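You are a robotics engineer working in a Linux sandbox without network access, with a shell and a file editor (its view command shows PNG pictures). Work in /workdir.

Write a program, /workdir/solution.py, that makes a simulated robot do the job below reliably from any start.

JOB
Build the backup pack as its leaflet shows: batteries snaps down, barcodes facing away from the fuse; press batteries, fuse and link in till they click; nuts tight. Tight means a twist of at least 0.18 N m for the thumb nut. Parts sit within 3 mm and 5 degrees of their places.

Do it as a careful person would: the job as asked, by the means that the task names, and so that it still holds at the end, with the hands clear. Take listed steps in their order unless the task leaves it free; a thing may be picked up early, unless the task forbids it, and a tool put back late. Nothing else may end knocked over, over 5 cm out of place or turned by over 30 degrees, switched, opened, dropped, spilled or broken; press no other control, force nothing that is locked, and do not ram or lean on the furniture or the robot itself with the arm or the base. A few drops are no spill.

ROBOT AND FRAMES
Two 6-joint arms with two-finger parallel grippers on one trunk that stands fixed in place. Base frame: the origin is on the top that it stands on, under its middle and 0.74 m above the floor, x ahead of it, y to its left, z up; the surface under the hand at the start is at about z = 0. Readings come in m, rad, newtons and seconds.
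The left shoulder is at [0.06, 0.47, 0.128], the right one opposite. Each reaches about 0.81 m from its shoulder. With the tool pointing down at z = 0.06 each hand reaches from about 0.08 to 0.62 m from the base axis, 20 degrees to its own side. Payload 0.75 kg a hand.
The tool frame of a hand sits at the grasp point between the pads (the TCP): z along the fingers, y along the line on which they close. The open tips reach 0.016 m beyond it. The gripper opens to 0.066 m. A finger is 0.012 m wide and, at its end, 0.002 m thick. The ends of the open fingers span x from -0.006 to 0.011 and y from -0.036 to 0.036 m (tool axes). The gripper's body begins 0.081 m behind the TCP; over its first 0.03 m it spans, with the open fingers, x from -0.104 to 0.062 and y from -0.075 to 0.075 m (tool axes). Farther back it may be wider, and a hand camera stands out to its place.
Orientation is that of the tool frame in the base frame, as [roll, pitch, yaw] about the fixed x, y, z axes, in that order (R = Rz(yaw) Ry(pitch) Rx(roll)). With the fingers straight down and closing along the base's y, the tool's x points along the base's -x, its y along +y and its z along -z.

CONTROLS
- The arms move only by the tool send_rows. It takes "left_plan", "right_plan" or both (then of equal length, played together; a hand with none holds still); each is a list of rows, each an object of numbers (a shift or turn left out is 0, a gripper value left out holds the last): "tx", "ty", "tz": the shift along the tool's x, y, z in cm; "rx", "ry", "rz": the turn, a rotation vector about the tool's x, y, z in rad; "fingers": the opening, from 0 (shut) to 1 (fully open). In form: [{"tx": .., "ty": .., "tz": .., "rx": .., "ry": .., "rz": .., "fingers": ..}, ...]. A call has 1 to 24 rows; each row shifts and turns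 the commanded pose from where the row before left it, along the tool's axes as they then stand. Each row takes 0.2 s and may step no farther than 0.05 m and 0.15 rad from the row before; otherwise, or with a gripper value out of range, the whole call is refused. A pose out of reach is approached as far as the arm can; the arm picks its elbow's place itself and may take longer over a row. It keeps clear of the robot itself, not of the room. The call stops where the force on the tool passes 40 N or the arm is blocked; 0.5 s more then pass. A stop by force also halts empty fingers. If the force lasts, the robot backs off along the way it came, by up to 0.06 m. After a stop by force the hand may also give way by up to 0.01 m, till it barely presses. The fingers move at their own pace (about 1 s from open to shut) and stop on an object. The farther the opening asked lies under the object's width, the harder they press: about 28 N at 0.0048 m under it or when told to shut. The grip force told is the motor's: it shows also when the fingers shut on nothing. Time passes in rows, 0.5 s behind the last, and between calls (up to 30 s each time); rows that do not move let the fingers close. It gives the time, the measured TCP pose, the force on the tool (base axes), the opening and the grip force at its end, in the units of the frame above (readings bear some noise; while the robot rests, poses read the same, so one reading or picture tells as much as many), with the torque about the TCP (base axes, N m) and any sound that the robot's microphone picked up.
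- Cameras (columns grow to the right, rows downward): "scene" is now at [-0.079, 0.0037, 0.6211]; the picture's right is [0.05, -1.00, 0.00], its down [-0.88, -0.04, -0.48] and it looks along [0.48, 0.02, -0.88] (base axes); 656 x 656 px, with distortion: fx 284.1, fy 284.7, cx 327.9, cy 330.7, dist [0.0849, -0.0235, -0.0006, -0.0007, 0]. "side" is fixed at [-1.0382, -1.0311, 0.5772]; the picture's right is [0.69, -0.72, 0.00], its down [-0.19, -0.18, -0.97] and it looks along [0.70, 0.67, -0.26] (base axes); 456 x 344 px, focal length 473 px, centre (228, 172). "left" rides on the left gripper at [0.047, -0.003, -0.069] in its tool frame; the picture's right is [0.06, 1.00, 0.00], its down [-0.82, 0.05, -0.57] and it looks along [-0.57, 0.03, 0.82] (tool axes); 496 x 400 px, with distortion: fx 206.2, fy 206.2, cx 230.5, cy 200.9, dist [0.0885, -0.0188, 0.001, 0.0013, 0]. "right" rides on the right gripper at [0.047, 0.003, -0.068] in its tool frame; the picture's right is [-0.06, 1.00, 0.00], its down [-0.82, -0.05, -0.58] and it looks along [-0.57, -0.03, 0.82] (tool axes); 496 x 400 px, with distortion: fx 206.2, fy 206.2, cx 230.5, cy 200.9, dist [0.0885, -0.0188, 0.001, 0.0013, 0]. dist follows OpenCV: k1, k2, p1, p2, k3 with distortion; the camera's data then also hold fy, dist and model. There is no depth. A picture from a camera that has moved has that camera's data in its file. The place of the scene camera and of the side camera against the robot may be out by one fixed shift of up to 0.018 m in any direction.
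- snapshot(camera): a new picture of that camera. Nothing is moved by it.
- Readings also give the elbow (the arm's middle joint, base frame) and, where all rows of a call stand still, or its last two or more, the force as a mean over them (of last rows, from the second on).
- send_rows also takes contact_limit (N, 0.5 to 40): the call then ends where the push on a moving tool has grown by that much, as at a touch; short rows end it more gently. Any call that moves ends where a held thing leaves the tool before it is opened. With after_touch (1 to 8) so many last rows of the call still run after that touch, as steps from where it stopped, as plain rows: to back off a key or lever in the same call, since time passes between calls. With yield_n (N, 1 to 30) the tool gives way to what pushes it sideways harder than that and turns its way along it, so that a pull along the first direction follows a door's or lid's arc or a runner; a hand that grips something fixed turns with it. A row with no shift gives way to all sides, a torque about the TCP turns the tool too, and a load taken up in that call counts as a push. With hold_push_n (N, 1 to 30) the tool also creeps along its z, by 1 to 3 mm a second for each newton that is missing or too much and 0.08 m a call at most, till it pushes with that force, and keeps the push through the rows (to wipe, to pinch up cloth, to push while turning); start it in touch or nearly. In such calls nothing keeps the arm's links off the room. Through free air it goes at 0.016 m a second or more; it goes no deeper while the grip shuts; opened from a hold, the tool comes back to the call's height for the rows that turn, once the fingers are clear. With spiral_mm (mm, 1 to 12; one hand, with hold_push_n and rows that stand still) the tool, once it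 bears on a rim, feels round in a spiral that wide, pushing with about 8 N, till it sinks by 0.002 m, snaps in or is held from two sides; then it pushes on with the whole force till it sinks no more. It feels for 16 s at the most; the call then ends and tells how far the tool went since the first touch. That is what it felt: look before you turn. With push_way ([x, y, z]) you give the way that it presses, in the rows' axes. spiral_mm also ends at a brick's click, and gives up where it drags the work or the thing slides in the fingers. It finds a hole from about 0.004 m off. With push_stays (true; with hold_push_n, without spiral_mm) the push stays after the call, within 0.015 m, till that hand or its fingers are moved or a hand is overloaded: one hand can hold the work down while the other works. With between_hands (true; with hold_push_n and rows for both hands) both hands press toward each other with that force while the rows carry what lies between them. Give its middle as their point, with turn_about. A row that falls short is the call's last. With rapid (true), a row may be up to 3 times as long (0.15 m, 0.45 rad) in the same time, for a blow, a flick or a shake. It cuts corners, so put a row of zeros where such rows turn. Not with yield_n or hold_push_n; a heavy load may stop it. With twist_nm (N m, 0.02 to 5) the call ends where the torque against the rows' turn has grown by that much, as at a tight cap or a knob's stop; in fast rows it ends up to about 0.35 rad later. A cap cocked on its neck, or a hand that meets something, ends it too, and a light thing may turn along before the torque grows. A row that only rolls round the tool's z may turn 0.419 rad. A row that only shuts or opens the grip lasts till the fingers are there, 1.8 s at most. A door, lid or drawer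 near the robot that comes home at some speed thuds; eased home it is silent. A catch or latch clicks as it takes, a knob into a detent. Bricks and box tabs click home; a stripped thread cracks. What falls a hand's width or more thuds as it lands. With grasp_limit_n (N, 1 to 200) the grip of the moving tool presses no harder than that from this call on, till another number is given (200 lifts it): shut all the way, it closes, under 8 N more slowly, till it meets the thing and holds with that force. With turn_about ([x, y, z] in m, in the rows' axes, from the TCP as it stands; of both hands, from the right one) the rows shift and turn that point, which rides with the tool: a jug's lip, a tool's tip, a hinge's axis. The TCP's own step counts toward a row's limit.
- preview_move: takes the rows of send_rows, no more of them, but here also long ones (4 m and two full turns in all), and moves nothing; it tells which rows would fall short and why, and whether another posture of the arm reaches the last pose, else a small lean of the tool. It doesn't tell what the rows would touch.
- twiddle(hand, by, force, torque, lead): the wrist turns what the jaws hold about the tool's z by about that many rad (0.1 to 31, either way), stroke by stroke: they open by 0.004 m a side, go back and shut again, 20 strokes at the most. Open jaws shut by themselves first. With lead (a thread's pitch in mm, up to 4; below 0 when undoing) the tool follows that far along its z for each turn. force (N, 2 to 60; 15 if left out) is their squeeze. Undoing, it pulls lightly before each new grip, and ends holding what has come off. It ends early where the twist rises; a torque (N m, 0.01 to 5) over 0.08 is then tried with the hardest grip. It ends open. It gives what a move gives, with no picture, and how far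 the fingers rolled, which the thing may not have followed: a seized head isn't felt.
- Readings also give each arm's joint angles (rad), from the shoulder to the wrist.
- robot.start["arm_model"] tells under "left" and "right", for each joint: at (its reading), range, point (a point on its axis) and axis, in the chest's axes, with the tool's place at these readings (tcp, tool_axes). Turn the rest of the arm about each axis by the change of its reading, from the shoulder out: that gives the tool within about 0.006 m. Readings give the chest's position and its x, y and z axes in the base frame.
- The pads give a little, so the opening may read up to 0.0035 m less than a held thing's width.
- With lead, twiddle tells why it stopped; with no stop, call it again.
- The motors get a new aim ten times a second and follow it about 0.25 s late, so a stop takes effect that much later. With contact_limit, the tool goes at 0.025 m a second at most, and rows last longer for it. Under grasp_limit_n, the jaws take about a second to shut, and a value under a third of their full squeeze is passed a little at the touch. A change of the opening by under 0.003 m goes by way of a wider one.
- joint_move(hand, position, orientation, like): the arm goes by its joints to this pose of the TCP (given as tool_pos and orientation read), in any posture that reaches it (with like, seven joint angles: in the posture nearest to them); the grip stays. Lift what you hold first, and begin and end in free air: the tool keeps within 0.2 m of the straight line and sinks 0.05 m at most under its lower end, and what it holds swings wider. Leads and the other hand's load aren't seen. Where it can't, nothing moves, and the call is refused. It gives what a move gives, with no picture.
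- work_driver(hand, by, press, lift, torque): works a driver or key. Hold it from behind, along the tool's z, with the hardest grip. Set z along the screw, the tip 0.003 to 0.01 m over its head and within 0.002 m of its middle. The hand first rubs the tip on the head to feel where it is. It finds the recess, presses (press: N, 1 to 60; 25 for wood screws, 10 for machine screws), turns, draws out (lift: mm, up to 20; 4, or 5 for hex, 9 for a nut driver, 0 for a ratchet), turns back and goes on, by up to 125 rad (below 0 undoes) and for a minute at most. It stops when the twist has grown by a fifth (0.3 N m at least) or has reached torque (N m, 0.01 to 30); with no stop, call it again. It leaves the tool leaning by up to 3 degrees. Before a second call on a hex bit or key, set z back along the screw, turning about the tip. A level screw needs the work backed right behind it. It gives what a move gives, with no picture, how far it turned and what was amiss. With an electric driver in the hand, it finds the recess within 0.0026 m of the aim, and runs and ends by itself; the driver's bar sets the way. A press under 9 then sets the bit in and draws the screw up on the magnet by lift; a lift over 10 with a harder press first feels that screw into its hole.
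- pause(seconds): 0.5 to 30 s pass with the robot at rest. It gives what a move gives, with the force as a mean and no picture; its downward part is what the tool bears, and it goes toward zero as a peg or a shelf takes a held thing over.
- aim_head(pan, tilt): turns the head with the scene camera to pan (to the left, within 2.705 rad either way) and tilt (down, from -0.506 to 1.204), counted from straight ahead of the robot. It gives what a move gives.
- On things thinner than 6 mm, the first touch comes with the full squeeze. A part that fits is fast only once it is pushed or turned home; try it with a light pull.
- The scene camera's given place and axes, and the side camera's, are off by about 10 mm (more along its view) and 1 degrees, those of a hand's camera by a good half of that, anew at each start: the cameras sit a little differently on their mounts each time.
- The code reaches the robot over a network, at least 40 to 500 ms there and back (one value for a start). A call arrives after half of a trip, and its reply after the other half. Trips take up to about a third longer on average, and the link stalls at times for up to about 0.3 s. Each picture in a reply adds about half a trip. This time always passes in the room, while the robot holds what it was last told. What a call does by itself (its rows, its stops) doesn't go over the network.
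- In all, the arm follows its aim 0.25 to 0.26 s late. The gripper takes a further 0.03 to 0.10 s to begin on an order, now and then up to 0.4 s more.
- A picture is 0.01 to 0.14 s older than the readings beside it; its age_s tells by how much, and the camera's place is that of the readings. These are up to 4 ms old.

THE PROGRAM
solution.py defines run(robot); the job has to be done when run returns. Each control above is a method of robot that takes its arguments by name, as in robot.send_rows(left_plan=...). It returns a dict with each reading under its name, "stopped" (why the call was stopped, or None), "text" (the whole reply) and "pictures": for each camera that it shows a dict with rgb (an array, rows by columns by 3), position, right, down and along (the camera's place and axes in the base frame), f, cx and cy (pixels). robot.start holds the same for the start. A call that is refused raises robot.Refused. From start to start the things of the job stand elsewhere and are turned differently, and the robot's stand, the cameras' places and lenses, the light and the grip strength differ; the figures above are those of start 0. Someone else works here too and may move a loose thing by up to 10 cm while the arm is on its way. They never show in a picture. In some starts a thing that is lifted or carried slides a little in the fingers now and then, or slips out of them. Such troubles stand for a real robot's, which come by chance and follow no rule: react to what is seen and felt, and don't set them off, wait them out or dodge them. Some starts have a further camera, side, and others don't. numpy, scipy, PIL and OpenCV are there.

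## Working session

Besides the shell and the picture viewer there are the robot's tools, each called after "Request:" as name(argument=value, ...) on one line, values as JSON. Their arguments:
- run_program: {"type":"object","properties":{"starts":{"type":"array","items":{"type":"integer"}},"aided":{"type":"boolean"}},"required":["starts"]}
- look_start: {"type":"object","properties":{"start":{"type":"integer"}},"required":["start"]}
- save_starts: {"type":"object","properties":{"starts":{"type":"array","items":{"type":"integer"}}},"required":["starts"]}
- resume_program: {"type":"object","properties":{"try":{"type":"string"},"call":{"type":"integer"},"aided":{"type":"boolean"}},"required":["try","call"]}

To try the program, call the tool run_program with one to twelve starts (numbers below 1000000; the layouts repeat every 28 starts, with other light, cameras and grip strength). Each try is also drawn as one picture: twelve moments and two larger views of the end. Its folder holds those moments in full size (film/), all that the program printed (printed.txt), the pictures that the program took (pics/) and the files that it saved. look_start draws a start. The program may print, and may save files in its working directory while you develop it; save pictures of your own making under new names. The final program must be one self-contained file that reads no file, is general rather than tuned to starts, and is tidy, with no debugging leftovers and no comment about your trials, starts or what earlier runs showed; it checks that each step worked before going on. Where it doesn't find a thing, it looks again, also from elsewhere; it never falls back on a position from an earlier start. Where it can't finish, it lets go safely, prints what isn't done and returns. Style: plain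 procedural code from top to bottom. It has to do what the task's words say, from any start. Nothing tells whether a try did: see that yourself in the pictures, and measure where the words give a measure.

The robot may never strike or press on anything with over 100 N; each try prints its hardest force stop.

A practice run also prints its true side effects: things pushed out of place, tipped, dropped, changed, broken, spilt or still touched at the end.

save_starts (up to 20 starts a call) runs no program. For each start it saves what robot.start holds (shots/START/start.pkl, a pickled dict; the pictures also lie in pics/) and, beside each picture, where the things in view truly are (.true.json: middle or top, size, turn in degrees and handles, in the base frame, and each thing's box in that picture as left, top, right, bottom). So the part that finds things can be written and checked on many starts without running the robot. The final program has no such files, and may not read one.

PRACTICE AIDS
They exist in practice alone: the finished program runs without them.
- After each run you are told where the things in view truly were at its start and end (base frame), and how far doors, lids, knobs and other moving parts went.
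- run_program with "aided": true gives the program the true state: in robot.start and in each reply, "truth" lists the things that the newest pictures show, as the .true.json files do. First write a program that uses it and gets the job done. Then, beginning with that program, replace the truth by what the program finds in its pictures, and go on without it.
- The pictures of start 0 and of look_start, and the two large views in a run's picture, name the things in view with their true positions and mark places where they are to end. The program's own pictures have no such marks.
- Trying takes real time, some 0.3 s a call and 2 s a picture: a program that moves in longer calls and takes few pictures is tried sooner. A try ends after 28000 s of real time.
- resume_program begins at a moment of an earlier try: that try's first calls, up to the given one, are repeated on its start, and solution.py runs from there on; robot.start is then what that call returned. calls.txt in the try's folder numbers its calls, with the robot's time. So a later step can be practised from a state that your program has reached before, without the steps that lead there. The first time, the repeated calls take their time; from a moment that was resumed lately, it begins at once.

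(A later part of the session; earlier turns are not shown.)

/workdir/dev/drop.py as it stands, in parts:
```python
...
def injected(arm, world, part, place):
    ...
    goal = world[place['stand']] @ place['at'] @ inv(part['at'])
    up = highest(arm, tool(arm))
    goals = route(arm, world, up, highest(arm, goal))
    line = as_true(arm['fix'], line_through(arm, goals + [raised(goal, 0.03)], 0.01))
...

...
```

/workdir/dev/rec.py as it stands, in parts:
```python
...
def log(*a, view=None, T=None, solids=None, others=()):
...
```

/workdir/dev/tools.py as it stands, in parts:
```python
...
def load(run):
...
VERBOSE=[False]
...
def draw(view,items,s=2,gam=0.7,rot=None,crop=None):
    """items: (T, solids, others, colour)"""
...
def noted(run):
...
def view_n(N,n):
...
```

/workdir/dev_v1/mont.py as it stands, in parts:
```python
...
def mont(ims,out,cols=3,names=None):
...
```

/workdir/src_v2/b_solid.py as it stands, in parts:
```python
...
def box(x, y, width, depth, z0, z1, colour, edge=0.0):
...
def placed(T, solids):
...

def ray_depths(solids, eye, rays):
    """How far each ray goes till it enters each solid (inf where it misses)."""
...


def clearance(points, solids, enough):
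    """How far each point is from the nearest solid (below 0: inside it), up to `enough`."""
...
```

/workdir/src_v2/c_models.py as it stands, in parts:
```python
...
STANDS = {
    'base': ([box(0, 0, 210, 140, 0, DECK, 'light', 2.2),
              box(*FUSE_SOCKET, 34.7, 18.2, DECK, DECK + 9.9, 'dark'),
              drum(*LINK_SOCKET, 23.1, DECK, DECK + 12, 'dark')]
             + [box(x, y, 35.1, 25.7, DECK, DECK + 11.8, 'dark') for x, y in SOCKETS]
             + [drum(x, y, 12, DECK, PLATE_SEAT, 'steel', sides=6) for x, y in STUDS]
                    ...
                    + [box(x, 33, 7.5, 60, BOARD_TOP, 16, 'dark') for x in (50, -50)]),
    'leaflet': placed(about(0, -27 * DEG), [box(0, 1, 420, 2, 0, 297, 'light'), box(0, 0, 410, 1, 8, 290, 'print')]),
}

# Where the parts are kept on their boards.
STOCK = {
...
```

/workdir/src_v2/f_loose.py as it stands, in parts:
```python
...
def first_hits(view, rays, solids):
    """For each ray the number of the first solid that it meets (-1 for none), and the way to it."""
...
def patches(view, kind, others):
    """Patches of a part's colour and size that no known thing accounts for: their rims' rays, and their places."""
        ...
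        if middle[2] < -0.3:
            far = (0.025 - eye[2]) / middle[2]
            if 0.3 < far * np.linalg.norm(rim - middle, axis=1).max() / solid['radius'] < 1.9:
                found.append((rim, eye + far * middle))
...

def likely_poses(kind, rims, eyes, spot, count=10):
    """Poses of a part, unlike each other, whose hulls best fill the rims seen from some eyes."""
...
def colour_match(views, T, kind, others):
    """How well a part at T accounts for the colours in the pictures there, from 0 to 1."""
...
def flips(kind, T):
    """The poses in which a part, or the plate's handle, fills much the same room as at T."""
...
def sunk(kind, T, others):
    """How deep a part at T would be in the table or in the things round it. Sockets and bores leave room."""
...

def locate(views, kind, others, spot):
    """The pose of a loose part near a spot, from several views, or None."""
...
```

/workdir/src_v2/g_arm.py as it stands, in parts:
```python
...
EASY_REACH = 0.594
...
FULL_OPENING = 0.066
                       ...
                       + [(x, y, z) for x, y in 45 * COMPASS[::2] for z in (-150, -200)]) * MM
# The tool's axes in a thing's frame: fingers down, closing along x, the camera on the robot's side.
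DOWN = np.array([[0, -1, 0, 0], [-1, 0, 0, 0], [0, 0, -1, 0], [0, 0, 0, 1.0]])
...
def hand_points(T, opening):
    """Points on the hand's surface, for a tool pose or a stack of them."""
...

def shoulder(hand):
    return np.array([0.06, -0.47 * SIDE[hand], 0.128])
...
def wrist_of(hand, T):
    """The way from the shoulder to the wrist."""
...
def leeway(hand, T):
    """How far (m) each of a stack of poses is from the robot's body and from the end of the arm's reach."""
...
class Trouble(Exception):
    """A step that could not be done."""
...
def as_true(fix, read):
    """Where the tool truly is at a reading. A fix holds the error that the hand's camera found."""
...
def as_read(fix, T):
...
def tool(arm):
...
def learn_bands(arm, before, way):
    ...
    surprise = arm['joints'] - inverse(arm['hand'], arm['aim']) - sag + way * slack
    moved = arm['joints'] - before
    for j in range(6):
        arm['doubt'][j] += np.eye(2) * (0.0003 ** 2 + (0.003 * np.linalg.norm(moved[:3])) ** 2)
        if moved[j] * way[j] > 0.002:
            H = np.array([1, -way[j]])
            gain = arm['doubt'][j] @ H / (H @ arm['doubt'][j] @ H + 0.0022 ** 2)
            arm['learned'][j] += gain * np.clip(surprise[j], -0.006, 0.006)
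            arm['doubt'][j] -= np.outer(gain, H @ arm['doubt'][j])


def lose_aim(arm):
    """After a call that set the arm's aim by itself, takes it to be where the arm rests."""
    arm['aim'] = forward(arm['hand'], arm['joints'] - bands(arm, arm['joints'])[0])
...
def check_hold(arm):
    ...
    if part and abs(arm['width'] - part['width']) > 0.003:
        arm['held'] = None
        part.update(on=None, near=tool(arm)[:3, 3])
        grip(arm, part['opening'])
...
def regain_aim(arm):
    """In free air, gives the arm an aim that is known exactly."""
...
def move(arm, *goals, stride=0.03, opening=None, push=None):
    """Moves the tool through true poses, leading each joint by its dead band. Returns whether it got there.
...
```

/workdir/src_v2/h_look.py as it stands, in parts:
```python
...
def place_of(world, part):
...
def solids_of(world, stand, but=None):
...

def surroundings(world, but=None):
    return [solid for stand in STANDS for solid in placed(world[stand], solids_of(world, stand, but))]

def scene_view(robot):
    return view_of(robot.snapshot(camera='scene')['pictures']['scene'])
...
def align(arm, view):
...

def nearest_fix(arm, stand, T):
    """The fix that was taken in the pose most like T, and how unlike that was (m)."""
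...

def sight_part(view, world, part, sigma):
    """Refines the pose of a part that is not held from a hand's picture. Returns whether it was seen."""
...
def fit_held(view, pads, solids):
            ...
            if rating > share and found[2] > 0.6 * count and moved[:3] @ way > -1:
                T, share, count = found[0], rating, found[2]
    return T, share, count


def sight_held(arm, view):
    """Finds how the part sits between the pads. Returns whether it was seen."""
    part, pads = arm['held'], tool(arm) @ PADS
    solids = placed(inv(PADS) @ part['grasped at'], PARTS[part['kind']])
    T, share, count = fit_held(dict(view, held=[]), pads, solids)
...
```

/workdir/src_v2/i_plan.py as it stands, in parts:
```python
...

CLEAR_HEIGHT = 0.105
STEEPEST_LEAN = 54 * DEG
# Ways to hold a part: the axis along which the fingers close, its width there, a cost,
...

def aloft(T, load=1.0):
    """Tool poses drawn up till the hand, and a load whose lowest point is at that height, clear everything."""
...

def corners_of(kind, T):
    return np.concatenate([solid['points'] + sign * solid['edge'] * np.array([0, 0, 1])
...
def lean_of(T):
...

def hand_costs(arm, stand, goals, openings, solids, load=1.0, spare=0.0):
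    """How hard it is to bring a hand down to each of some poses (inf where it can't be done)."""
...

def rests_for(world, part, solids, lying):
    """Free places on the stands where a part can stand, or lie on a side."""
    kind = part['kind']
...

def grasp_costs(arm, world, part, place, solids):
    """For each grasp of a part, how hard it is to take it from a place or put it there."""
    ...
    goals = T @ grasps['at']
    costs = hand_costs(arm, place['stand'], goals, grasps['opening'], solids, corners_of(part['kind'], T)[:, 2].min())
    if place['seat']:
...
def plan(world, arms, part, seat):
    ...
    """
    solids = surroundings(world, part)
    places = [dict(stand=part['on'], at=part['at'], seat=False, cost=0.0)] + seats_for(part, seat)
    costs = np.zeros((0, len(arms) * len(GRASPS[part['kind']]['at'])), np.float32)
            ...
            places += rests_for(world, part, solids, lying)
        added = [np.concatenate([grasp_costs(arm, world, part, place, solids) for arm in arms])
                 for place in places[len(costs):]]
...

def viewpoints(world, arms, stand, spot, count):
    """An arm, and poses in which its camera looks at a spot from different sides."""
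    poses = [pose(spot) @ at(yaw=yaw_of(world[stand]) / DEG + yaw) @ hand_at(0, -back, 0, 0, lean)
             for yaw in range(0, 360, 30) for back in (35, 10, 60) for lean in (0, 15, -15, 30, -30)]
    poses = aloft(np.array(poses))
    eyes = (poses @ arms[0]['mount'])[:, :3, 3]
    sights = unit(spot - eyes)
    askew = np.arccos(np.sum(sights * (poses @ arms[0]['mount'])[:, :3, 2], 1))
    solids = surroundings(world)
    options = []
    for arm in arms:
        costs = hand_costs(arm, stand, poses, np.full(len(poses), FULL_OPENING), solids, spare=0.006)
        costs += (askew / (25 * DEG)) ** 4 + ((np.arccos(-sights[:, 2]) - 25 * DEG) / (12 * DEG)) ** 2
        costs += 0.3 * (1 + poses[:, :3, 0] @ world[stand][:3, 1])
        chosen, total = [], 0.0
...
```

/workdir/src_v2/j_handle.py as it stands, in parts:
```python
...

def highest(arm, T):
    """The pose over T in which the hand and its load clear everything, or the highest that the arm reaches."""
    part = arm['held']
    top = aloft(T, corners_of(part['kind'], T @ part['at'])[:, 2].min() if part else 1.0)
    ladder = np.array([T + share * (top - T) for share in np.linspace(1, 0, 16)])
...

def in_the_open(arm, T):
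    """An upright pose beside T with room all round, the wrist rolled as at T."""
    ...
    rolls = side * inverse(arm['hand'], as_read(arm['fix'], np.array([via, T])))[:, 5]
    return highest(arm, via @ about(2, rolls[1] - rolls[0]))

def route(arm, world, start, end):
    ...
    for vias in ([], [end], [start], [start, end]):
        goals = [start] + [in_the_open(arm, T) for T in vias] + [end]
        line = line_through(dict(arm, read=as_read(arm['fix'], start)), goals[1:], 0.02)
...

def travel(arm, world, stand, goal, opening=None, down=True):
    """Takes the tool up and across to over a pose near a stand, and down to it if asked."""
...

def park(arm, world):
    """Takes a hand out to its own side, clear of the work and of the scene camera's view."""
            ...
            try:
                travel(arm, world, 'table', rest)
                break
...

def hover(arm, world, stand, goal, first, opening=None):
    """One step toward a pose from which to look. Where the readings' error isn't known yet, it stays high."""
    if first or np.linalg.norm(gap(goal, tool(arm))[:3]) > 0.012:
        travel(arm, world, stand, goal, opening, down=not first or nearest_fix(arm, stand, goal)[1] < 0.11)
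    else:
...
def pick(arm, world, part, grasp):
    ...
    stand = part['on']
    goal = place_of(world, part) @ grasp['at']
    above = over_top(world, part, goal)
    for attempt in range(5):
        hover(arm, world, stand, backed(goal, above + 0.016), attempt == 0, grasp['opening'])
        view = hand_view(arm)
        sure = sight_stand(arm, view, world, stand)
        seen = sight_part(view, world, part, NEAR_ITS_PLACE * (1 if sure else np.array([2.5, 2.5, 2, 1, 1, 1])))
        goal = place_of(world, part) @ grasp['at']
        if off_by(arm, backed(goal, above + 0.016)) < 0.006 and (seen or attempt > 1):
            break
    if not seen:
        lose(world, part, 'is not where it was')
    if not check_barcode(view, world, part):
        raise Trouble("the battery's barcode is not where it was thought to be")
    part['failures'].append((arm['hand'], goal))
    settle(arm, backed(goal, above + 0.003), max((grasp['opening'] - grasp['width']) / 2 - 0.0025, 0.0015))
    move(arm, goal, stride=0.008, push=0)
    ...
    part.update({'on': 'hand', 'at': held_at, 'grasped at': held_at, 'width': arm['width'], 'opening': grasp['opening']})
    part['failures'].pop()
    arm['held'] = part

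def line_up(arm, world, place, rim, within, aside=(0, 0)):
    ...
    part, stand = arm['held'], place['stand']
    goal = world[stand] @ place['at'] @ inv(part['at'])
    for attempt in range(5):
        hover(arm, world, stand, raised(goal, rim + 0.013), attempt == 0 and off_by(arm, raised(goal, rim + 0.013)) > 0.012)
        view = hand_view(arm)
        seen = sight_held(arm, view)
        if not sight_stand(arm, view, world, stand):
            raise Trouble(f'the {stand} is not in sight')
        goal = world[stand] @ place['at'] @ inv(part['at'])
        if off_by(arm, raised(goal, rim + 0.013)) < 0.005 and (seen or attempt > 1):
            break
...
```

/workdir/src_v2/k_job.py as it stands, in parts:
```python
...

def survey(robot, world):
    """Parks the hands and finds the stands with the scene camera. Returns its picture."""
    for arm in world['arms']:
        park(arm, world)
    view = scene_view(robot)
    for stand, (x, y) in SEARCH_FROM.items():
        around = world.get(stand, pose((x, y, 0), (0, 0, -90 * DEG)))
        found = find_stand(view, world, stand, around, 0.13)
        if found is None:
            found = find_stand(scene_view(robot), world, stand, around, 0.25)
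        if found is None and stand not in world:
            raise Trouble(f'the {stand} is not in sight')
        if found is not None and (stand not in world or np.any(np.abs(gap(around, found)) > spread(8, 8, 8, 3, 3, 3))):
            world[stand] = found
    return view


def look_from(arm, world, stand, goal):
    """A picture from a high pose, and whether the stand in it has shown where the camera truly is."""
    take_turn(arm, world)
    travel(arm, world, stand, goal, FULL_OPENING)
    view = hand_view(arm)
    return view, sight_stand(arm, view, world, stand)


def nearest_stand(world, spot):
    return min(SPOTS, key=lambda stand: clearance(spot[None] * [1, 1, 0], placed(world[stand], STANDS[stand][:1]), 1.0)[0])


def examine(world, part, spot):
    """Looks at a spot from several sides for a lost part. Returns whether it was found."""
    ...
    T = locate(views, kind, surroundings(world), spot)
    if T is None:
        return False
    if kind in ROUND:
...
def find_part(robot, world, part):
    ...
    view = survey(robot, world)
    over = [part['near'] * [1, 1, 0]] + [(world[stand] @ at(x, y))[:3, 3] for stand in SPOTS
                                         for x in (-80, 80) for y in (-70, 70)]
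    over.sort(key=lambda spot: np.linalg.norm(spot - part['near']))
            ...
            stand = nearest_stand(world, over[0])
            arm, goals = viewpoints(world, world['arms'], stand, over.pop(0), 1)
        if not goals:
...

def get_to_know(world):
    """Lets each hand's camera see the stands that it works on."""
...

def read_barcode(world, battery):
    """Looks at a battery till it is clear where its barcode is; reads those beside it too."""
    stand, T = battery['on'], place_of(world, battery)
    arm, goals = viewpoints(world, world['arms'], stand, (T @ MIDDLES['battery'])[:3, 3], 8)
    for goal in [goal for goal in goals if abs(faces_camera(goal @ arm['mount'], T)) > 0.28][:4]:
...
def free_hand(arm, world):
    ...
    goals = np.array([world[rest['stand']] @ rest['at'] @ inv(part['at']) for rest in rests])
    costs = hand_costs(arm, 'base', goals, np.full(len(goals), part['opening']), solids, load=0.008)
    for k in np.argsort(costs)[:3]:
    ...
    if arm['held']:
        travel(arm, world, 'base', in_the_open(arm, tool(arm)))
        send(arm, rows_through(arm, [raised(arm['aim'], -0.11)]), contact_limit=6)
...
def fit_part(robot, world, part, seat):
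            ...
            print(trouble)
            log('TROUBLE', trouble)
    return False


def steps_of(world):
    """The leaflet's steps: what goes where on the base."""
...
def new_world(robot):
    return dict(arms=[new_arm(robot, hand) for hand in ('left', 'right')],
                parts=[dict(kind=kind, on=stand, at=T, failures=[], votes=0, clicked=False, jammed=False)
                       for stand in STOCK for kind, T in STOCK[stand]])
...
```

```bash
cd /workdir; cat > dev/ed.py <<'E'
def sub(p,a,b,n=1):
    p='/workdir/src/'+p; s=open(p).read(); assert s.count(a)==n,(p,a,s.count(a)); open(p,'w').write(s.replace(a,b))
def between(p,a,b,new):
    p='/workdir/src/'+p; s=open(p).read(); i=s.index(a); j=s.index(b,i) if b else len(s); open(p,'w').write(s[:i]+new+s[j:])
E
cd dev; python3 - <<'E'
from ed import *
# models
sub('c_models.py',"""    'leaflet': placed(about(0, -27 * DEG), [box(0, 1, 420, 2, 0, 297, 'light'), box(0, 0, 410, 1, 8, 290, 'print')]),
""","""    'leaflet': placed(about(0, -27 * DEG), [box(0, 1, 420, 2, 0, 297, 'light'), box(0, 0, 410, 1, 8, 290, 'print'),
                                            box(0, 32, 418, 60, 0, 296, 'prop')]),
""")
sub('b_solid.py',"def ray_depths(",'''def edge_points(solids, spacing):
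    """Points along the edges of some solids, about `spacing` apart."""
    a, b = np.concatenate([solid['points'][solid['edges'][:, :2]] for solid in solids]).transpose(1, 0, 2)
    counts = (np.linalg.norm(b - a, axis=1) / spacing).astype(int) + 2
    which = np.repeat(np.arange(len(a)), counts)
    share = (np.arange(len(which)) - np.repeat(np.cumsum(counts) - counts, counts)) / (counts[which] - 1)
    points = a[which] + share[:, None] * (b - a)[which]
    points = points[np.argsort(-points[:, 2])]
    return points[np.unique(np.floor(points / spacing), axis=0, return_index=True)[1]]


def ray_depths(''')
# arm
sub('g_arm.py',"# The tool's axes in a thing's frame",'''# The same as boxes, with some room to spare: x from and to, half the width in y, z from and to.
PALM_BOXES = np.array([(-38, 38, 78, -111, -78), (-107, 65, 28, -111, -78), (35, 65, 20, -90, -55),
                       (-48, 48, 48, -250, -111)]) * MM
# The tool's axes in a thing's frame''')
sub('g_arm.py',"def shoulder(hand):",'''def from_hand(points, opening):
    """How far points in the tool's axes are from the hand, whose fingers widen like wedges."""
    x, y, z = points[..., 0], np.abs(points[..., 1]), points[..., 2]
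    up, out = 0.016 - z, y - opening / 2
    found = np.max([-0.003 - 0.62 * up - x, x - 0.0084 - 0.52 * up, np.abs(x) - 0.045,
                    -out, out - 0.002 - 0.42 * up, -up, up - 0.1], 0)
    for back, front, half, top, bottom in PALM_BOXES:
        found = np.minimum(found, np.max([back - x, x - front, y - half, top - z, z - bottom], 0))
    return found


def shoulder(hand):''')
between('g_arm.py',"    moved = arm['joints'] - before\n","def lose_aim",'''    moved = arm['joints'] - before
    touching = np.abs(surprise).max() > 0.02
    for j in range(6):
        arm['doubt'][j] += np.eye(2) * (0.0003 ** 2 + (0.003 * np.linalg.norm(moved[:3])) ** 2)
        if moved[j] * way[j] > 0.002 and not touching:
            H = np.array([1, -way[j]])
            gain = arm['doubt'][j] @ H / (H @ arm['doubt'][j] @ H + 0.0022 ** 2)
            arm['learned'][j] = np.clip(arm['learned'][j] + gain * np.clip(surprise[j], -0.006, 0.006), -0.012, 0.012)
            arm['doubt'][j] -= np.outer(gain, H @ arm['doubt'][j])


''')
sub('g_arm.py',"part.update(on=None, near=tool(arm)[:3, 3])","part.update(on=None, near=tool(arm)[:3, 3], trying=None)")
# looking
between('h_look.py',"def surroundings(","def scene_view",'''def surroundings(world, but=None, stands=STANDS):
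    return [solid for stand in stands for solid in placed(world[stand], solids_of(world, stand, but))]


''')
between('h_look.py',"def nearest_fix(","def sight_part(",'''def nearest_fix(arm, T):
    """The fix that was taken in the pose most like T, and how unlike that was (m)."""
    ranked = [(np.linalg.norm((fix['tool'] - T)[:3, 3]) + np.linalg.norm(gap(fix['tool'], T)[3:] * [0.2, 0.2, 0.1])
               + 0.0005 * age, fix) for age, fix in enumerate(arm['fixes'][::-1])]
    return min(ranked, key=lambda r: r[0], default=(1.0, arm['fix']))[::-1]


def sight_stand(arm, view, world, stand):
    """Puts the arm's reading right from its picture of a stand, or of all where that one hardly shows.

    Returns whether they were seen.
    """
    pivot = world[stand].copy()
    pivot[:3, 3] = tool(arm)[:3, 3]
    solids = placed(inv(pivot), surroundings(world, stands=[stand]))
    if len(outline(view, pivot, solids)['points']) < 130:
        solids = placed(inv(pivot), surroundings(world, stands=WORK_STANDS))
    unlike = nearest_fix(arm, tool(arm))[1]
    T, share, count = pivot, 0.0, 0
    if unlike < 0.4:
        T, share, count = fit_near(view, pivot, solids, spread(2, 2, 1.2, 0.7, 0.7, 0.7) * max(1, unlike / 0.12))
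    if share < 0.68:
        found = search(view, pivot, solids, spread(15, 15, 8, 3, 3, 4), radius=0.04)
        if found[1] > share + 0.05 and found[2] > count:
            T, share, count = found
    log('sight', stand, share, count, gap(pivot, T) / spread(1, 1, 1, 1, 1, 1), 'unlike', unlike, view=view, T=T, solids=solids)
    if share < 0.45 or count < 45 or np.linalg.norm(gap(pivot, T)[3:5]) > 10 * DEG:
        return False
    true = pivot @ inv(T) @ tool(arm)
    arm['fix'] = dict(stand=stand, tool=true, shift=(true - arm['read'])[:3, 3],
                      skew=true[:3, :3] @ arm['read'][:3, :3].T)
    arm['fixes'].append(arm['fix'])
    align(arm, view)
    return True


''')
sub('h_look.py',"""                T, share, count = found[0], rating, found[2]
    return T, share, count
""","""                T, share, count = found[0], rating, found[2]
    for x, z in product(range(-9, 10, 3), repeat=2) if share < 0.5 else ():
        found = fit([view], pads @ at(x, 0, z), solids, spread(2, 0.4, 2, 0.5, 2, 0.7), reaches=(5, 3, 2, 2))
        rating = found[1] - 0.1 - np.sum((gap(pads, found[0]) / spread(30, 30, 30, 25, 25, 25)) ** 2)
        if rating > share and found[2] >= count:
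            T, share, count = found[0], rating, found[2]
    return T, share, count
""")
sub('c_models.py',"# Where the parts are kept","WORK_STANDS = ('base', 'battery board', 'parts board')\n\n# Where the parts are kept")
# planning
sub('i_plan.py',"CLEAR_HEIGHT = 0.105\n","")
between('i_plan.py',"def aloft(","def corners_of",'''def aloft(T, height, load=1.0):
    """Tool poses drawn up till the hand, and a load whose lowest point is now at `load`, are above a height."""
    lowest = np.minimum(hand_points(T, FULL_OPENING)[..., 2].min(-1), load)
    return backed(T, np.maximum(height - lowest, 0))


''')
between('i_plan.py',"def hand_costs(","def rests_for",'''def clear_height(world):
    """The height at which a hand passes over everything; it is greater while a part is lost."""
    tops = [corners_of(part['kind'], place_of(world, part))[:, 2].max() if part['on'] else 0.113
            for part in world['parts'] if part['on'] != 'hand']
    return max(*tops, 0.093) + 0.012


def room_of(world, but=None):
    """What a hand has to keep clear of: solids, points on their upper edges, and the height above them all."""
    solids = surroundings(world, but)
    points = edge_points(solids, 0.006)
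    return dict(solids=solids, points=points[points[:, 2] > 0.028].astype(np.float32), height=clear_height(world))


def free_space(room, T, openings):
    """How far the hand is from everything, up to 0.016 m, in each of a stack of poses."""
    points = hand_points(T, openings)
    free = np.minimum(clearance(points, room['solids'], 0.016), points[..., 2]).min(1)
    edges = room['points'][np.linalg.norm(room['points'] - (T @ at(z=-100))[:, :3, 3].mean(0), axis=1) < 0.27]
    clear = np.flatnonzero(free > 0)
    if len(edges) and len(clear):
        inside = carry(inv(T[clear]).astype(np.float32), edges)
        free[clear] = np.minimum(free[clear], from_hand(inside, openings[clear, None].astype(np.float32)).min(1) + 0.001)
    return free


def hand_costs(arm, goals, openings, room, load=1.0, spare=0.0):
    """How hard it is to bring a hand down to each of some poses (inf where it can't be done)."""
    costs = np.full(len(goals), np.inf)
    fix = nearest_fix(arm, pose(goals[:, :3, 3].mean(0)) @ at(yaw=-90) @ DOWN)[0]
    which = np.flatnonzero((lean_of(goals) < STEEPEST_LEAN) & (np.abs(goals[:, 2, 1]) < 0.5)
                           & (np.linalg.norm(wrist_of(arm['hand'], as_read(fix, goals)), axis=1) < EASY_REACH))
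    if len(which) == 0:
        return costs
    margin = np.minimum(*(leeway(arm['hand'], as_read(fix, T))
                          for T in (goals[which], aloft(goals[which], room['height'], load))))
    which, margin = (values[margin > -0.006] for values in (which, margin))
    free = np.full(len(which), 0.01)
    for height in (0, 0.012, 0.03, 0.06):
        if len(which) == 0:
            return costs
        free = np.minimum(free, free_space(room, backed(goals[which], height), openings[which]) - spare)
        which, margin, free = (values[free > 0.001] for values in (which, margin, free))
    costs[which] = ((lean_of(goals[which]) / (35 * DEG)) ** 2 + (goals[which, 2, 1] / 0.25) ** 2
                    + 3 * np.exp(-margin / 0.005) + 3 * np.exp((0.001 - free) / 0.0015))
    return costs


''')
sub('i_plan.py',"def grasp_costs(arm, world, part, place, solids):","def grasp_costs(arm, world, part, place, room):")
sub('i_plan.py',"hand_costs(arm, place['stand'], goals, grasps['opening'], solids, corners_of","hand_costs(arm, goals, grasps['opening'], room, corners_of")
sub('i_plan.py',"    solids = surroundings(world, part)\n    places","    room = room_of(world, part)\n    places")
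sub('i_plan.py',"rests_for(world, part, solids, lying)\n        added","rests_for(world, part, room['solids'], lying)\n        added")
sub('i_plan.py',"grasp_costs(arm, world, part, place, solids) for","grasp_costs(arm, world, part, place, room) for")
sub('i_plan.py',"def viewpoints(world, arms, stand, spot, count):","def viewpoints(world, arms, spot, count):")
sub('i_plan.py',"yaw_of(world[stand]) / DEG + yaw","yaw_of(world['base']) / DEG + yaw")
sub('i_plan.py',"    poses = aloft(np.array(poses))\n","    room = room_of(world)\n    poses = aloft(np.array(poses), room['height'])\n")
sub('i_plan.py',"    solids = surroundings(world)\n    options","    options")
sub('i_plan.py',"hand_costs(arm, stand, poses, np.full(len(poses), FULL_OPENING), solids, spare=0.006)","hand_costs(arm, poses, np.full(len(poses), FULL_OPENING), room, spare=0.006)")
sub('i_plan.py',"@ world[stand][:3, 1])","@ world['base'][:3, 1])")
# handling
j='j_handle.py'
sub(j,"def highest(arm, T):","def highest(arm, world, T):")
sub(j,"top = aloft(T, corners_of","top = aloft(T, clear_height(world), corners_of")
sub(j,"def in_the_open(arm, T):","def in_the_open(arm, world, T):")
sub(j,"return highest(arm, via","return highest(arm, world, via")
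sub(j,"in_the_open(arm, T) for","in_the_open(arm, world, T) for")
between(j,"def travel(","def park",'''def travel(arm, world, goal, opening=None, down=True):
    """Takes the tool up and across to over a pose, and down to it if asked."""
    up = highest(arm, world, tool(arm))
    if not arm['aim known']:
        move(arm, up, stride=0.02, push=0)
        regain_aim(arm)
    up = as_read(arm['fix'], up)
    arm['fix'] = nearest_fix(arm, goal)[0]
    goals = route(arm, world, as_true(arm['fix'], up), highest(arm, world, goal))
    if not move(arm, *goals, *([goal] if down else []), opening=opening):
        if np.linalg.norm((tool(arm) - (goal if down else goals[-1]))[:3, 3]) > 0.015:
            raise Trouble(f"the {arm['hand']} hand can't get over its place")


''')
sub(j,"travel(arm, world, 'table', rest)","travel(arm, world, rest)")
sub(j,"def hover(arm, world, stand, goal,","def hover(arm, world, goal,")
sub(j,"travel(arm, world, stand, goal, opening, down=not first or nearest_fix(arm, stand, goal)[1] < 0.11)","travel(arm, world, goal, opening, down=not first or nearest_fix(arm, goal)[1] < 0.11)")
sub(j,"hover(arm, world, stand, ","hover(arm, world, ",2)
sub(j,"""        if off_by(arm, backed(goal, above + 0.016)) < 0.006 and (seen or attempt > 1):
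            break
    if not seen:
        lose(world, part, 'is not where it was')
""","""        miss = off_by(arm, backed(goal, above + 0.016))
        if miss < 0.006 and (seen or attempt > 1):
            break
    if not seen:
        lose(world, part, 'is not where it was')
    if miss > 0.012:
        raise Trouble(f"something keeps the hand from the {part['kind']}")
""")
sub(j,"    part['failures'].append((arm['hand'], goal))\n","")
sub(j,"    part['failures'].pop()\n","")
sub(j,"""    goal = place_of(world, part) @ grasp['at']
    above =""","""    goal = place_of(world, part) @ grasp['at']
    part['trying'] = (arm['hand'], goal)
    above =""")
sub(j,"""    goal = world[stand] @ place['at'] @ inv(part['at'])
    for attempt""","""    goal = world[stand] @ place['at'] @ inv(part['at'])
    part['trying'] = (arm['hand'], goal)
    for attempt""")
sub(j,"""    arm['held'] = None
    part.update(on=place['stand'], at=place['at'])""","""    arm['held'] = None
    part.update(on=place['stand'], at=place['at'], trying=None)""")
sub(j,"""        if not sight_stand(arm, view, world, stand):
            raise Trouble(f'the {stand} is not in sight')
""","""        if not sight_stand(arm, view, world, stand) and attempt > 0:
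            raise Trouble(f'the {stand} is not in sight')
""")
sub(j,"        if off_by(arm, raised(goal, rim + 0.013)) < 0.005 and (seen or attempt > 1):","        if sure and off_by(arm, raised(goal, rim + 0.013)) < 0.005 and (seen or attempt > 1):")
sub(j,"""        if not sight_stand(arm, view, world, stand) and attempt > 0:
""","""        sure = sight_stand(arm, view, world, stand)
        if not sure and attempt > 0:
""")
E
grep -n "stand" ../src/k_job.py | head -50 >/dev/null
```

```text
(no output)
```

```bash
cd /workdir; grep -h " sight " runs/030_*/log.txt runs/027_start{11,20,26}/log.txt | sed 's/battery board/bb/; s/parts board/pb/' | awk '{print $5, int($7/$6/20)*20}' | sort -k1,1 -k2,2n | uniq -c | awk '$3<260' | awk '{printf "%s:%s=%s ",$2,$3,$1}'; cd dev; python3 - <<'E'
from ed import *
k='k_job.py'
between(k,"def survey(","def look_from",'''def survey(robot, world):
    """Parks the hands and finds the stands with the scene camera. Returns its picture, set right on the map."""
    for arm in world['arms']:
        park(arm, world)
    view = scene_view(robot)
    for stand, (x, y) in SEARCH_FROM.items():
        before = world['surveyed'].get(stand, pose((x, y, 0), (0, 0, -90 * DEG)))
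        found = find_stand(view, world, stand, before, 0.13)
        if found is None:
            found = find_stand(scene_view(robot), world, stand, before, 0.25)
        if found is None and stand not in world:
            raise Trouble(f'the {stand} is not in sight')
        if found is not None and (stand not in world or np.any(np.abs(gap(before, found)) > spread(5, 5, 5, 2, 2, 2))):
            world[stand] = found @ inv(before) @ world.get(stand, before)
            world['surveyed'][stand] = found
            for arm in world['arms']:
                arm['fixes'] = [fix for fix in arm['fixes'] if fix['stand'] != stand]
    solids = placed(inv(world['base']), surroundings(world, stands=WORK_STANDS))
    T = search(view, world['base'], solids, spread(15, 15, 15, 1.5, 1.5, 1.5), radius=0.012, yaws=(0,))[0]
    log('scene', gap(world['base'], T) / spread(1, 1, 1, 1, 1, 1), view=view, T=T, solids=solids)
    view['camera'] = world['base'] @ inv(T) @ view['camera']
    return view


''')
between(k,"def look_from(","def nearest_stand",'''def look_from(arm, world, stand, goal, in_front=()):
    """A picture from a high pose, and whether the stand in it has shown where the camera truly is."""
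    take_turn(arm, world)
    travel(arm, world, goal, FULL_OPENING)
    view = hand_view(arm)
    view['held'] = [dict(solid, colour='held') for solid in in_front]
    sure = sight_stand(arm, view, world, stand)
    return dict(view, held=[]), sure


''')
sub(k,"return min(SPOTS, key","return min(WORK_STANDS, key")
between(k,"def examine(","    if T is None:\n        return False",'''def examine(world, part, spot, guess=None):
    """Looks at a spot from several sides for a lost part. Returns whether it was found."""
    stand, kind = nearest_stand(world, spot), part['kind']
    arm, goals = viewpoints(world, world['arms'], spot, 4)
    looks = [look_from(arm, world, stand, goal, [] if guess is None else placed(guess, PARTS[kind]))
             for goal in sorted(goals, key=lambda T: inverse(arm['hand'], T)[5])]
    views = [view for view, sure in looks if sure] or [view for view, _ in looks[:1]]
    T = locate(views, kind, surroundings(world), spot, guess)
''')
sub(k,"""    over = [part['near'] * [1, 1, 0]] + [(world[stand] @ at(x, y))[:3, 3] for stand in SPOTS
""","""    for guess in plate_poses(view, surroundings(world), part['near']) if part['kind'] == 'plate' else []:
        if examine(world, part, (guess @ MIDDLES['plate'])[:3, 3], guess):
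            return True
    over = [part['near'] * [1, 1, 0]] + [(world[stand] @ at(x, y))[:3, 3] for stand in WORK_STANDS
""")
sub(k,"viewpoints(world, world['arms'], stand, over.pop(0), 1)","viewpoints(world, world['arms'], over.pop(0), 1)")
between(k,"def get_to_know(","def read_barcode",'''def map_neighbours(view, world, counts):
    """Sets the things round the base right on the map, where a hand's picture shows more of them than any before."""
    for stand in counts:
        solids = solids_of(world, stand)
        others = surroundings(world, stands=[other for other in WORK_STANDS if other != stand])
        T, share, count = search(view, world[stand], solids, spread(10, 10, 0.3, 0.1, 0.1, 2), others, 0.02, (-2, 0, 2))
        log('map', stand, share, count, gap(world[stand], T) / spread(1, 1, 1, 1, 1, 1), view=view, T=T, solids=solids, others=others)
        if share > 0.5 and count > counts[stand]:
            world[stand], counts[stand] = pose(T[:3, 3] * [1, 1, 0], (0, 0, yaw_of(T))), count


def get_to_know(world):
    """Lets each hand's camera see the stands that it works on."""
    left, right = world['arms']
    counts = {stand: 50 for stand in STANDS if stand != 'base'}
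    for arm, stand, x in ((right, 'base', 40), (right, 'base', 130), (right, 'parts board', 0),
                          (left, 'base', -30), (left, 'base', -130)):
        for goal in viewpoints(world, [arm], (world[stand] @ at(x, 0, 30))[:3, 3], 3)[1]:
            view, sure = look_from(arm, world, stand, goal)
            if sure and stand == 'base':
                map_neighbours(view, world, counts)
            if sure:
                break


''')
sub(k,"viewpoints(world, world['arms'], stand, (T @ MIDDLES['battery'])","viewpoints(world, world['arms'], (T @ MIDDLES['battery'])")
sub(k,"""    solids = surroundings(world)
    rests = rests_for(world, part, solids, False) + rests_for(world, part, solids, True)""","""    room = room_of(world)
    rests = rests_for(world, part, room['solids'], False) + rests_for(world, part, room['solids'], True)""")
sub(k,"hand_costs(arm, 'base', goals, np.full(len(goals), part['opening']), solids, load=0.008)","hand_costs(arm, goals, np.full(len(goals), part['opening']), room, load=0.008)")
sub(k,"travel(arm, world, 'base', in_the_open(arm, tool(arm)))","travel(arm, world, in_the_open(arm, world, tool(arm)))")
sub(k,"""            log('TROUBLE', trouble)
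""","""            log('TROUBLE', trouble)
            if part['trying']:
                part['failures'].append(part['trying'])
                part['trying'] = None
""")
sub(k,"""for hand in ('left', 'right')],
                parts=[dict(kind=kind, on=stand, at=T, failures=[], votes=0,""","""for hand in ('left', 'right')], surveyed={},
                parts=[dict(kind=kind, on=stand, at=T, trying=None, failures=[], votes=0,""")
f='f_loose.py'
sub(f,"""            far = (0.025 - eye[2]) / middle[2]
""","""            far = min((0.02 - eye[2]) / middle[2], first_hits(view, middle[None], others)[1][0] - 0.012)
""")
between(f,"def locate(",None,'''def rated(views, kind, others, T, share):
    """A fitted pose of a loose part, with how well it accounts for the pictures and whether that is enough."""
    match, depth = colour_match(views, T, kind, others), max(sunk(kind, T, others) - 0.002, 0)
    return dict(at=T, rating=share + 1.5 * match - 60 * depth, share=share, match=match, depth=depth,
                good=share > 0.45 and match > 0.55 and depth < 0.004 and (T @ MIDDLES[kind])[2, 3] < 0.12)


def plate_poses(view, others, near):
    """Poses in which the plate's outline fits the scene camera's picture: it is tried level first, then tipped."""
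    solids, found = placed(inv(MIDDLES['plate']), PARTS['plate']), []
    for roll, height in product((0, 30, -30, 60, -60), (15, 45, 80)):
        T, share, _ = search(view, pose((*near[:2], height * MM)), placed(about(0, roll * DEG), solids),
                             spread(10, 10, 20, 15, 10, 5), radius=0.17, yaws=range(-180, 0, 4))
        found.append(rated([view], 'plate', others, T @ about(0, roll * DEG) @ inv(MIDDLES['plate']), share))
        log('plate', roll, height, share, found[-1]['match'], found[-1]['depth'], T[:3, 3] / MM, found[-1]['at'][:3, 2])
        if height == 80 and any(f['good'] and f['share'] > 0.7 for f in found):
            break
    return [max(found, key=lambda f: f['rating'])['at']]


def locate(views, kind, others, spot, guess=None):
    """The pose of a loose part near a spot, from several views, or None."""
    rims, eyes = [], []
    for view in views:
        near = [(np.linalg.norm(place - spot), rim) for rim, place in patches(view, kind, others)]
        distance, rim = min(near, key=lambda p: p[0], default=(1, None))
        if distance < 0.05:
            rims.append(rim)
            eyes.append(view['camera'][:3, 3])
    poses = ([] if guess is None else [guess]) + (likely_poses(kind, rims, eyes, spot) if rims else [])
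    if not poses:
        return None
    solids = placed(inv(MIDDLES[kind]), PARTS[kind])
    reaches = (16, 11, 8, 5, 3, 2, 2) if kind == 'plate' else (8, 6, 4, 3, 2, 2)
    for keep, ways in ((10, 2), (3, 6)):
        found = []
        for start in [T for likely in poses[:keep] for T in flips(kind, likely)[:ways]]:
            T, share, count = fit(views, start @ MIDDLES[kind], solids, spread(6, 6, 6, 15, 15, 15), others, reaches)
            found.append(rated(views, kind, others, T @ inv(MIDDLES[kind]), share * min(count / 40, 1)))
        found.sort(key=lambda f: -f['rating'])
        poses = [f['at'] for f in found]
    log('locate', kind, len(rims), [(round(float(f['share']), 2), round(float(f['match']), 2), round(f['depth'] * 1000), int(np.arccos(f['at'][2, 2]) / DEG)) for f in found[:8:2]], view=views[0], T=poses[0], solids=PARTS[kind], others=others)
    return poses[0] if found[0]['good'] else None
''')
E
sed -i 's/up = highest(arm, tool(arm))/up = highest(arm, world, tool(arm))/; s/highest(arm, goal))/highest(arm, world, goal))/' drop.py
grep -h "locate" ../runs/031_*/log.txt | grep -v plate | awk '{print $5,$6,$7,$8}' | tr -d '[(,' | awk '{printf "%s%s:%s/%s ",substr($1,1,1),$2,$3,$4}'
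cat > l3.py <<'E'
from tools import *
VERBOSE[0]=True; ims=[]
for r,st,n in (('31_3','step6',141),('31_6','step6',206),('27_12','step6',77)):
    a,b=r.split('_'); W=pickle.load(open(f'/workdir/runs/0{a}_start{b}/state_{st}.pkl','rb')); N=noted(r)
    view=view_n(N,n)[0]; W['parts'][6]['on']=None
    solids = placed(inv(W['base']), surroundings(W, stands=WORK_STANDS))
    T,sh,c = search(view, W['base'], solids, spread(15, 15, 15, 1.5, 1.5, 1.5), radius=0.012, yaws=(0,)); print(sh,c,gap(W['base'],T)/spread(1,1,1,1,1,1))
    view['camera'] = W['base'] @ inv(T) @ view['camera']
    t=time.time(); P=plate_poses(view,surroundings(W),np.array([.17,-.05 if b!='12' else -.2,.1]))[0]; print(time.time()-t)
    ims.append(draw(view,[(P,PARTS['plate'],[],(0,255,0))],s=2,crop=(204,250,500,450)))
mont(ims,'/workdir/tmp/m.png',3,list('abc'))
E
python3 l3.py
```

```text
base:140=1 base:160=2 base:180=5 base:200=3 base:220=7 base:240=20 bb:140=1 bb:180=1 bb:200=2 bb:220=5 bb:240=1 pb:60=2 pb:80=3 pb:100=3 pb:120=3 pb:140=11 pb:160=2 pb:180=1 pb:200=7 pb:220=3 pb:240=5 b4:0.91/0.83 b4:0.73/0.88 b4:0.91/0.79 b4:0.73/0.7 b4:0.69/0.76 b4:0.75/0.81 b4:0.88/0.87 b4:0.75/0.87 n4:0.84/0.84 l1:0.6/0.74 b4:0.84/0.79 b4:0.76/0.84 b4:0.92/0.82 b4:0.87/0.83 b4:0.62/0.82 b4:0.69/0.88 b4:0.68/0.87 n4:0.68/0.85 n4:0.67/0.88 f4:0.77/0.84 b4:0.85/0.86 b4:0.75/0.74 b4:0.8/0.87 b4:0.68/0.76 b4:0.75/0.83 b4:0.65/0.75 b4:0.66/0.74 b4:0.6/0.67 n4:0.65/0.83 f3:0.93/0.88 0.7148571578197751 428 [ 0.32  0.14 -2.27 -0.56  0.46  0.12]
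plate 0 15 0.996 0.806 0.005 [140.39 -21.77  30.38] [-0.05  0.01  1.  ]
plate 0 45 0.995 0.781 0 [138.02 -21.5   36.44] [-0.04  0.01  1.  ]
plate 0 80 0.93 0.709 0 [131.82 -20.69  52.24] [-0.01 -0.03  1.  ]
3.3063430786132812
0.5382326678174172 341 [ 2.54  0.31 -1.99 -0.38  1.08  0.45]
plate 0 15 0.816 0.774 0.005 [201.3  -21.05  38.  ] [-0.18 -0.    0.98]
plate 0 45 0.895 0.798 0.006 [190.66 -21.77  58.75] [-0.15  0.02  0.99]
plate 0 80 0.997 0.714 0 [177.27 -21.44  85.93] [-0.09  0.11  0.99]
4.1906068325042725
0.8215034134310288 411 [ 0.02  0.07 -0.55  0.19 -0.23 -0.04]
plate 0 15 0.996 0.846 0 [ 163.75 -218.85   20.79] [0.   0.03 1.  ]
plate 0 45 0.99 0.81 0 [ 158.83 -214.61   33.88] [ 0.02 -0.01  1.  ]
plate 0 80 0.802 0.633 0 [ 147.15 -203.96   68.44] [ 0.2  -0.07  0.98]
2.184431791305542
```

```bash
cd /workdir; wc -l src/*; cat dev/mk.sh; ls dev; ls runs | tail -12
```

```text
   72 src/a_head.py
   93 src/b_solid.py
   53 src/c_models.py
  220 src/d_vision.py
   58 src/e_fingers.py
  171 src/f_loose.py
  299 src/g_arm.py
  172 src/h_look.py
  213 src/i_plan.py
  303 src/j_handle.py
  273 src/k_job.py
 1927 total
#!/bin/bash
# mk.sh X.py [state.pkl]
cd /workdir; cat src/[a-z]_*.py dev/$1 dev/rec.py > solution.py
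if [ -n "$2" ]; then echo "BLOB='$(base64 -w0 $2)'" >> solution.py; fi
python3 -m py_compile solution.py
b1.py
b2.py
b3.py
b4.py
b5.py
c1.py
c2.py
c3.py
drop.py
e1.py
ed.py
f1.py
f2.py
h1.py
h2.py
h3.py
h4.py
h5.py
k1.py
k2.py
kin0.py
l1.py
l2.py
l3.py
m1.py
mk.sh
mont.py
none.py
ov.py
p1.py
p2.py
p3.py
p4.py
prep.py
rd.py
rec.py
s1.py
s2.py
t1.py
t2.py
t3.py
tools.py
u1.py
x1.py
x10.py
x11.py
x12.py
x13.py
x14.py
x2.py
x3.py
x4.py
x5.py
x6.py
x7.py
x8.py
x9.py
xn.py
zoom.py
027_start20
027_start26
028_start11
029_start20
030_start12
030_start19
030_start5
030_start7
031_start3
031_start6
031_start8
031_start9
```

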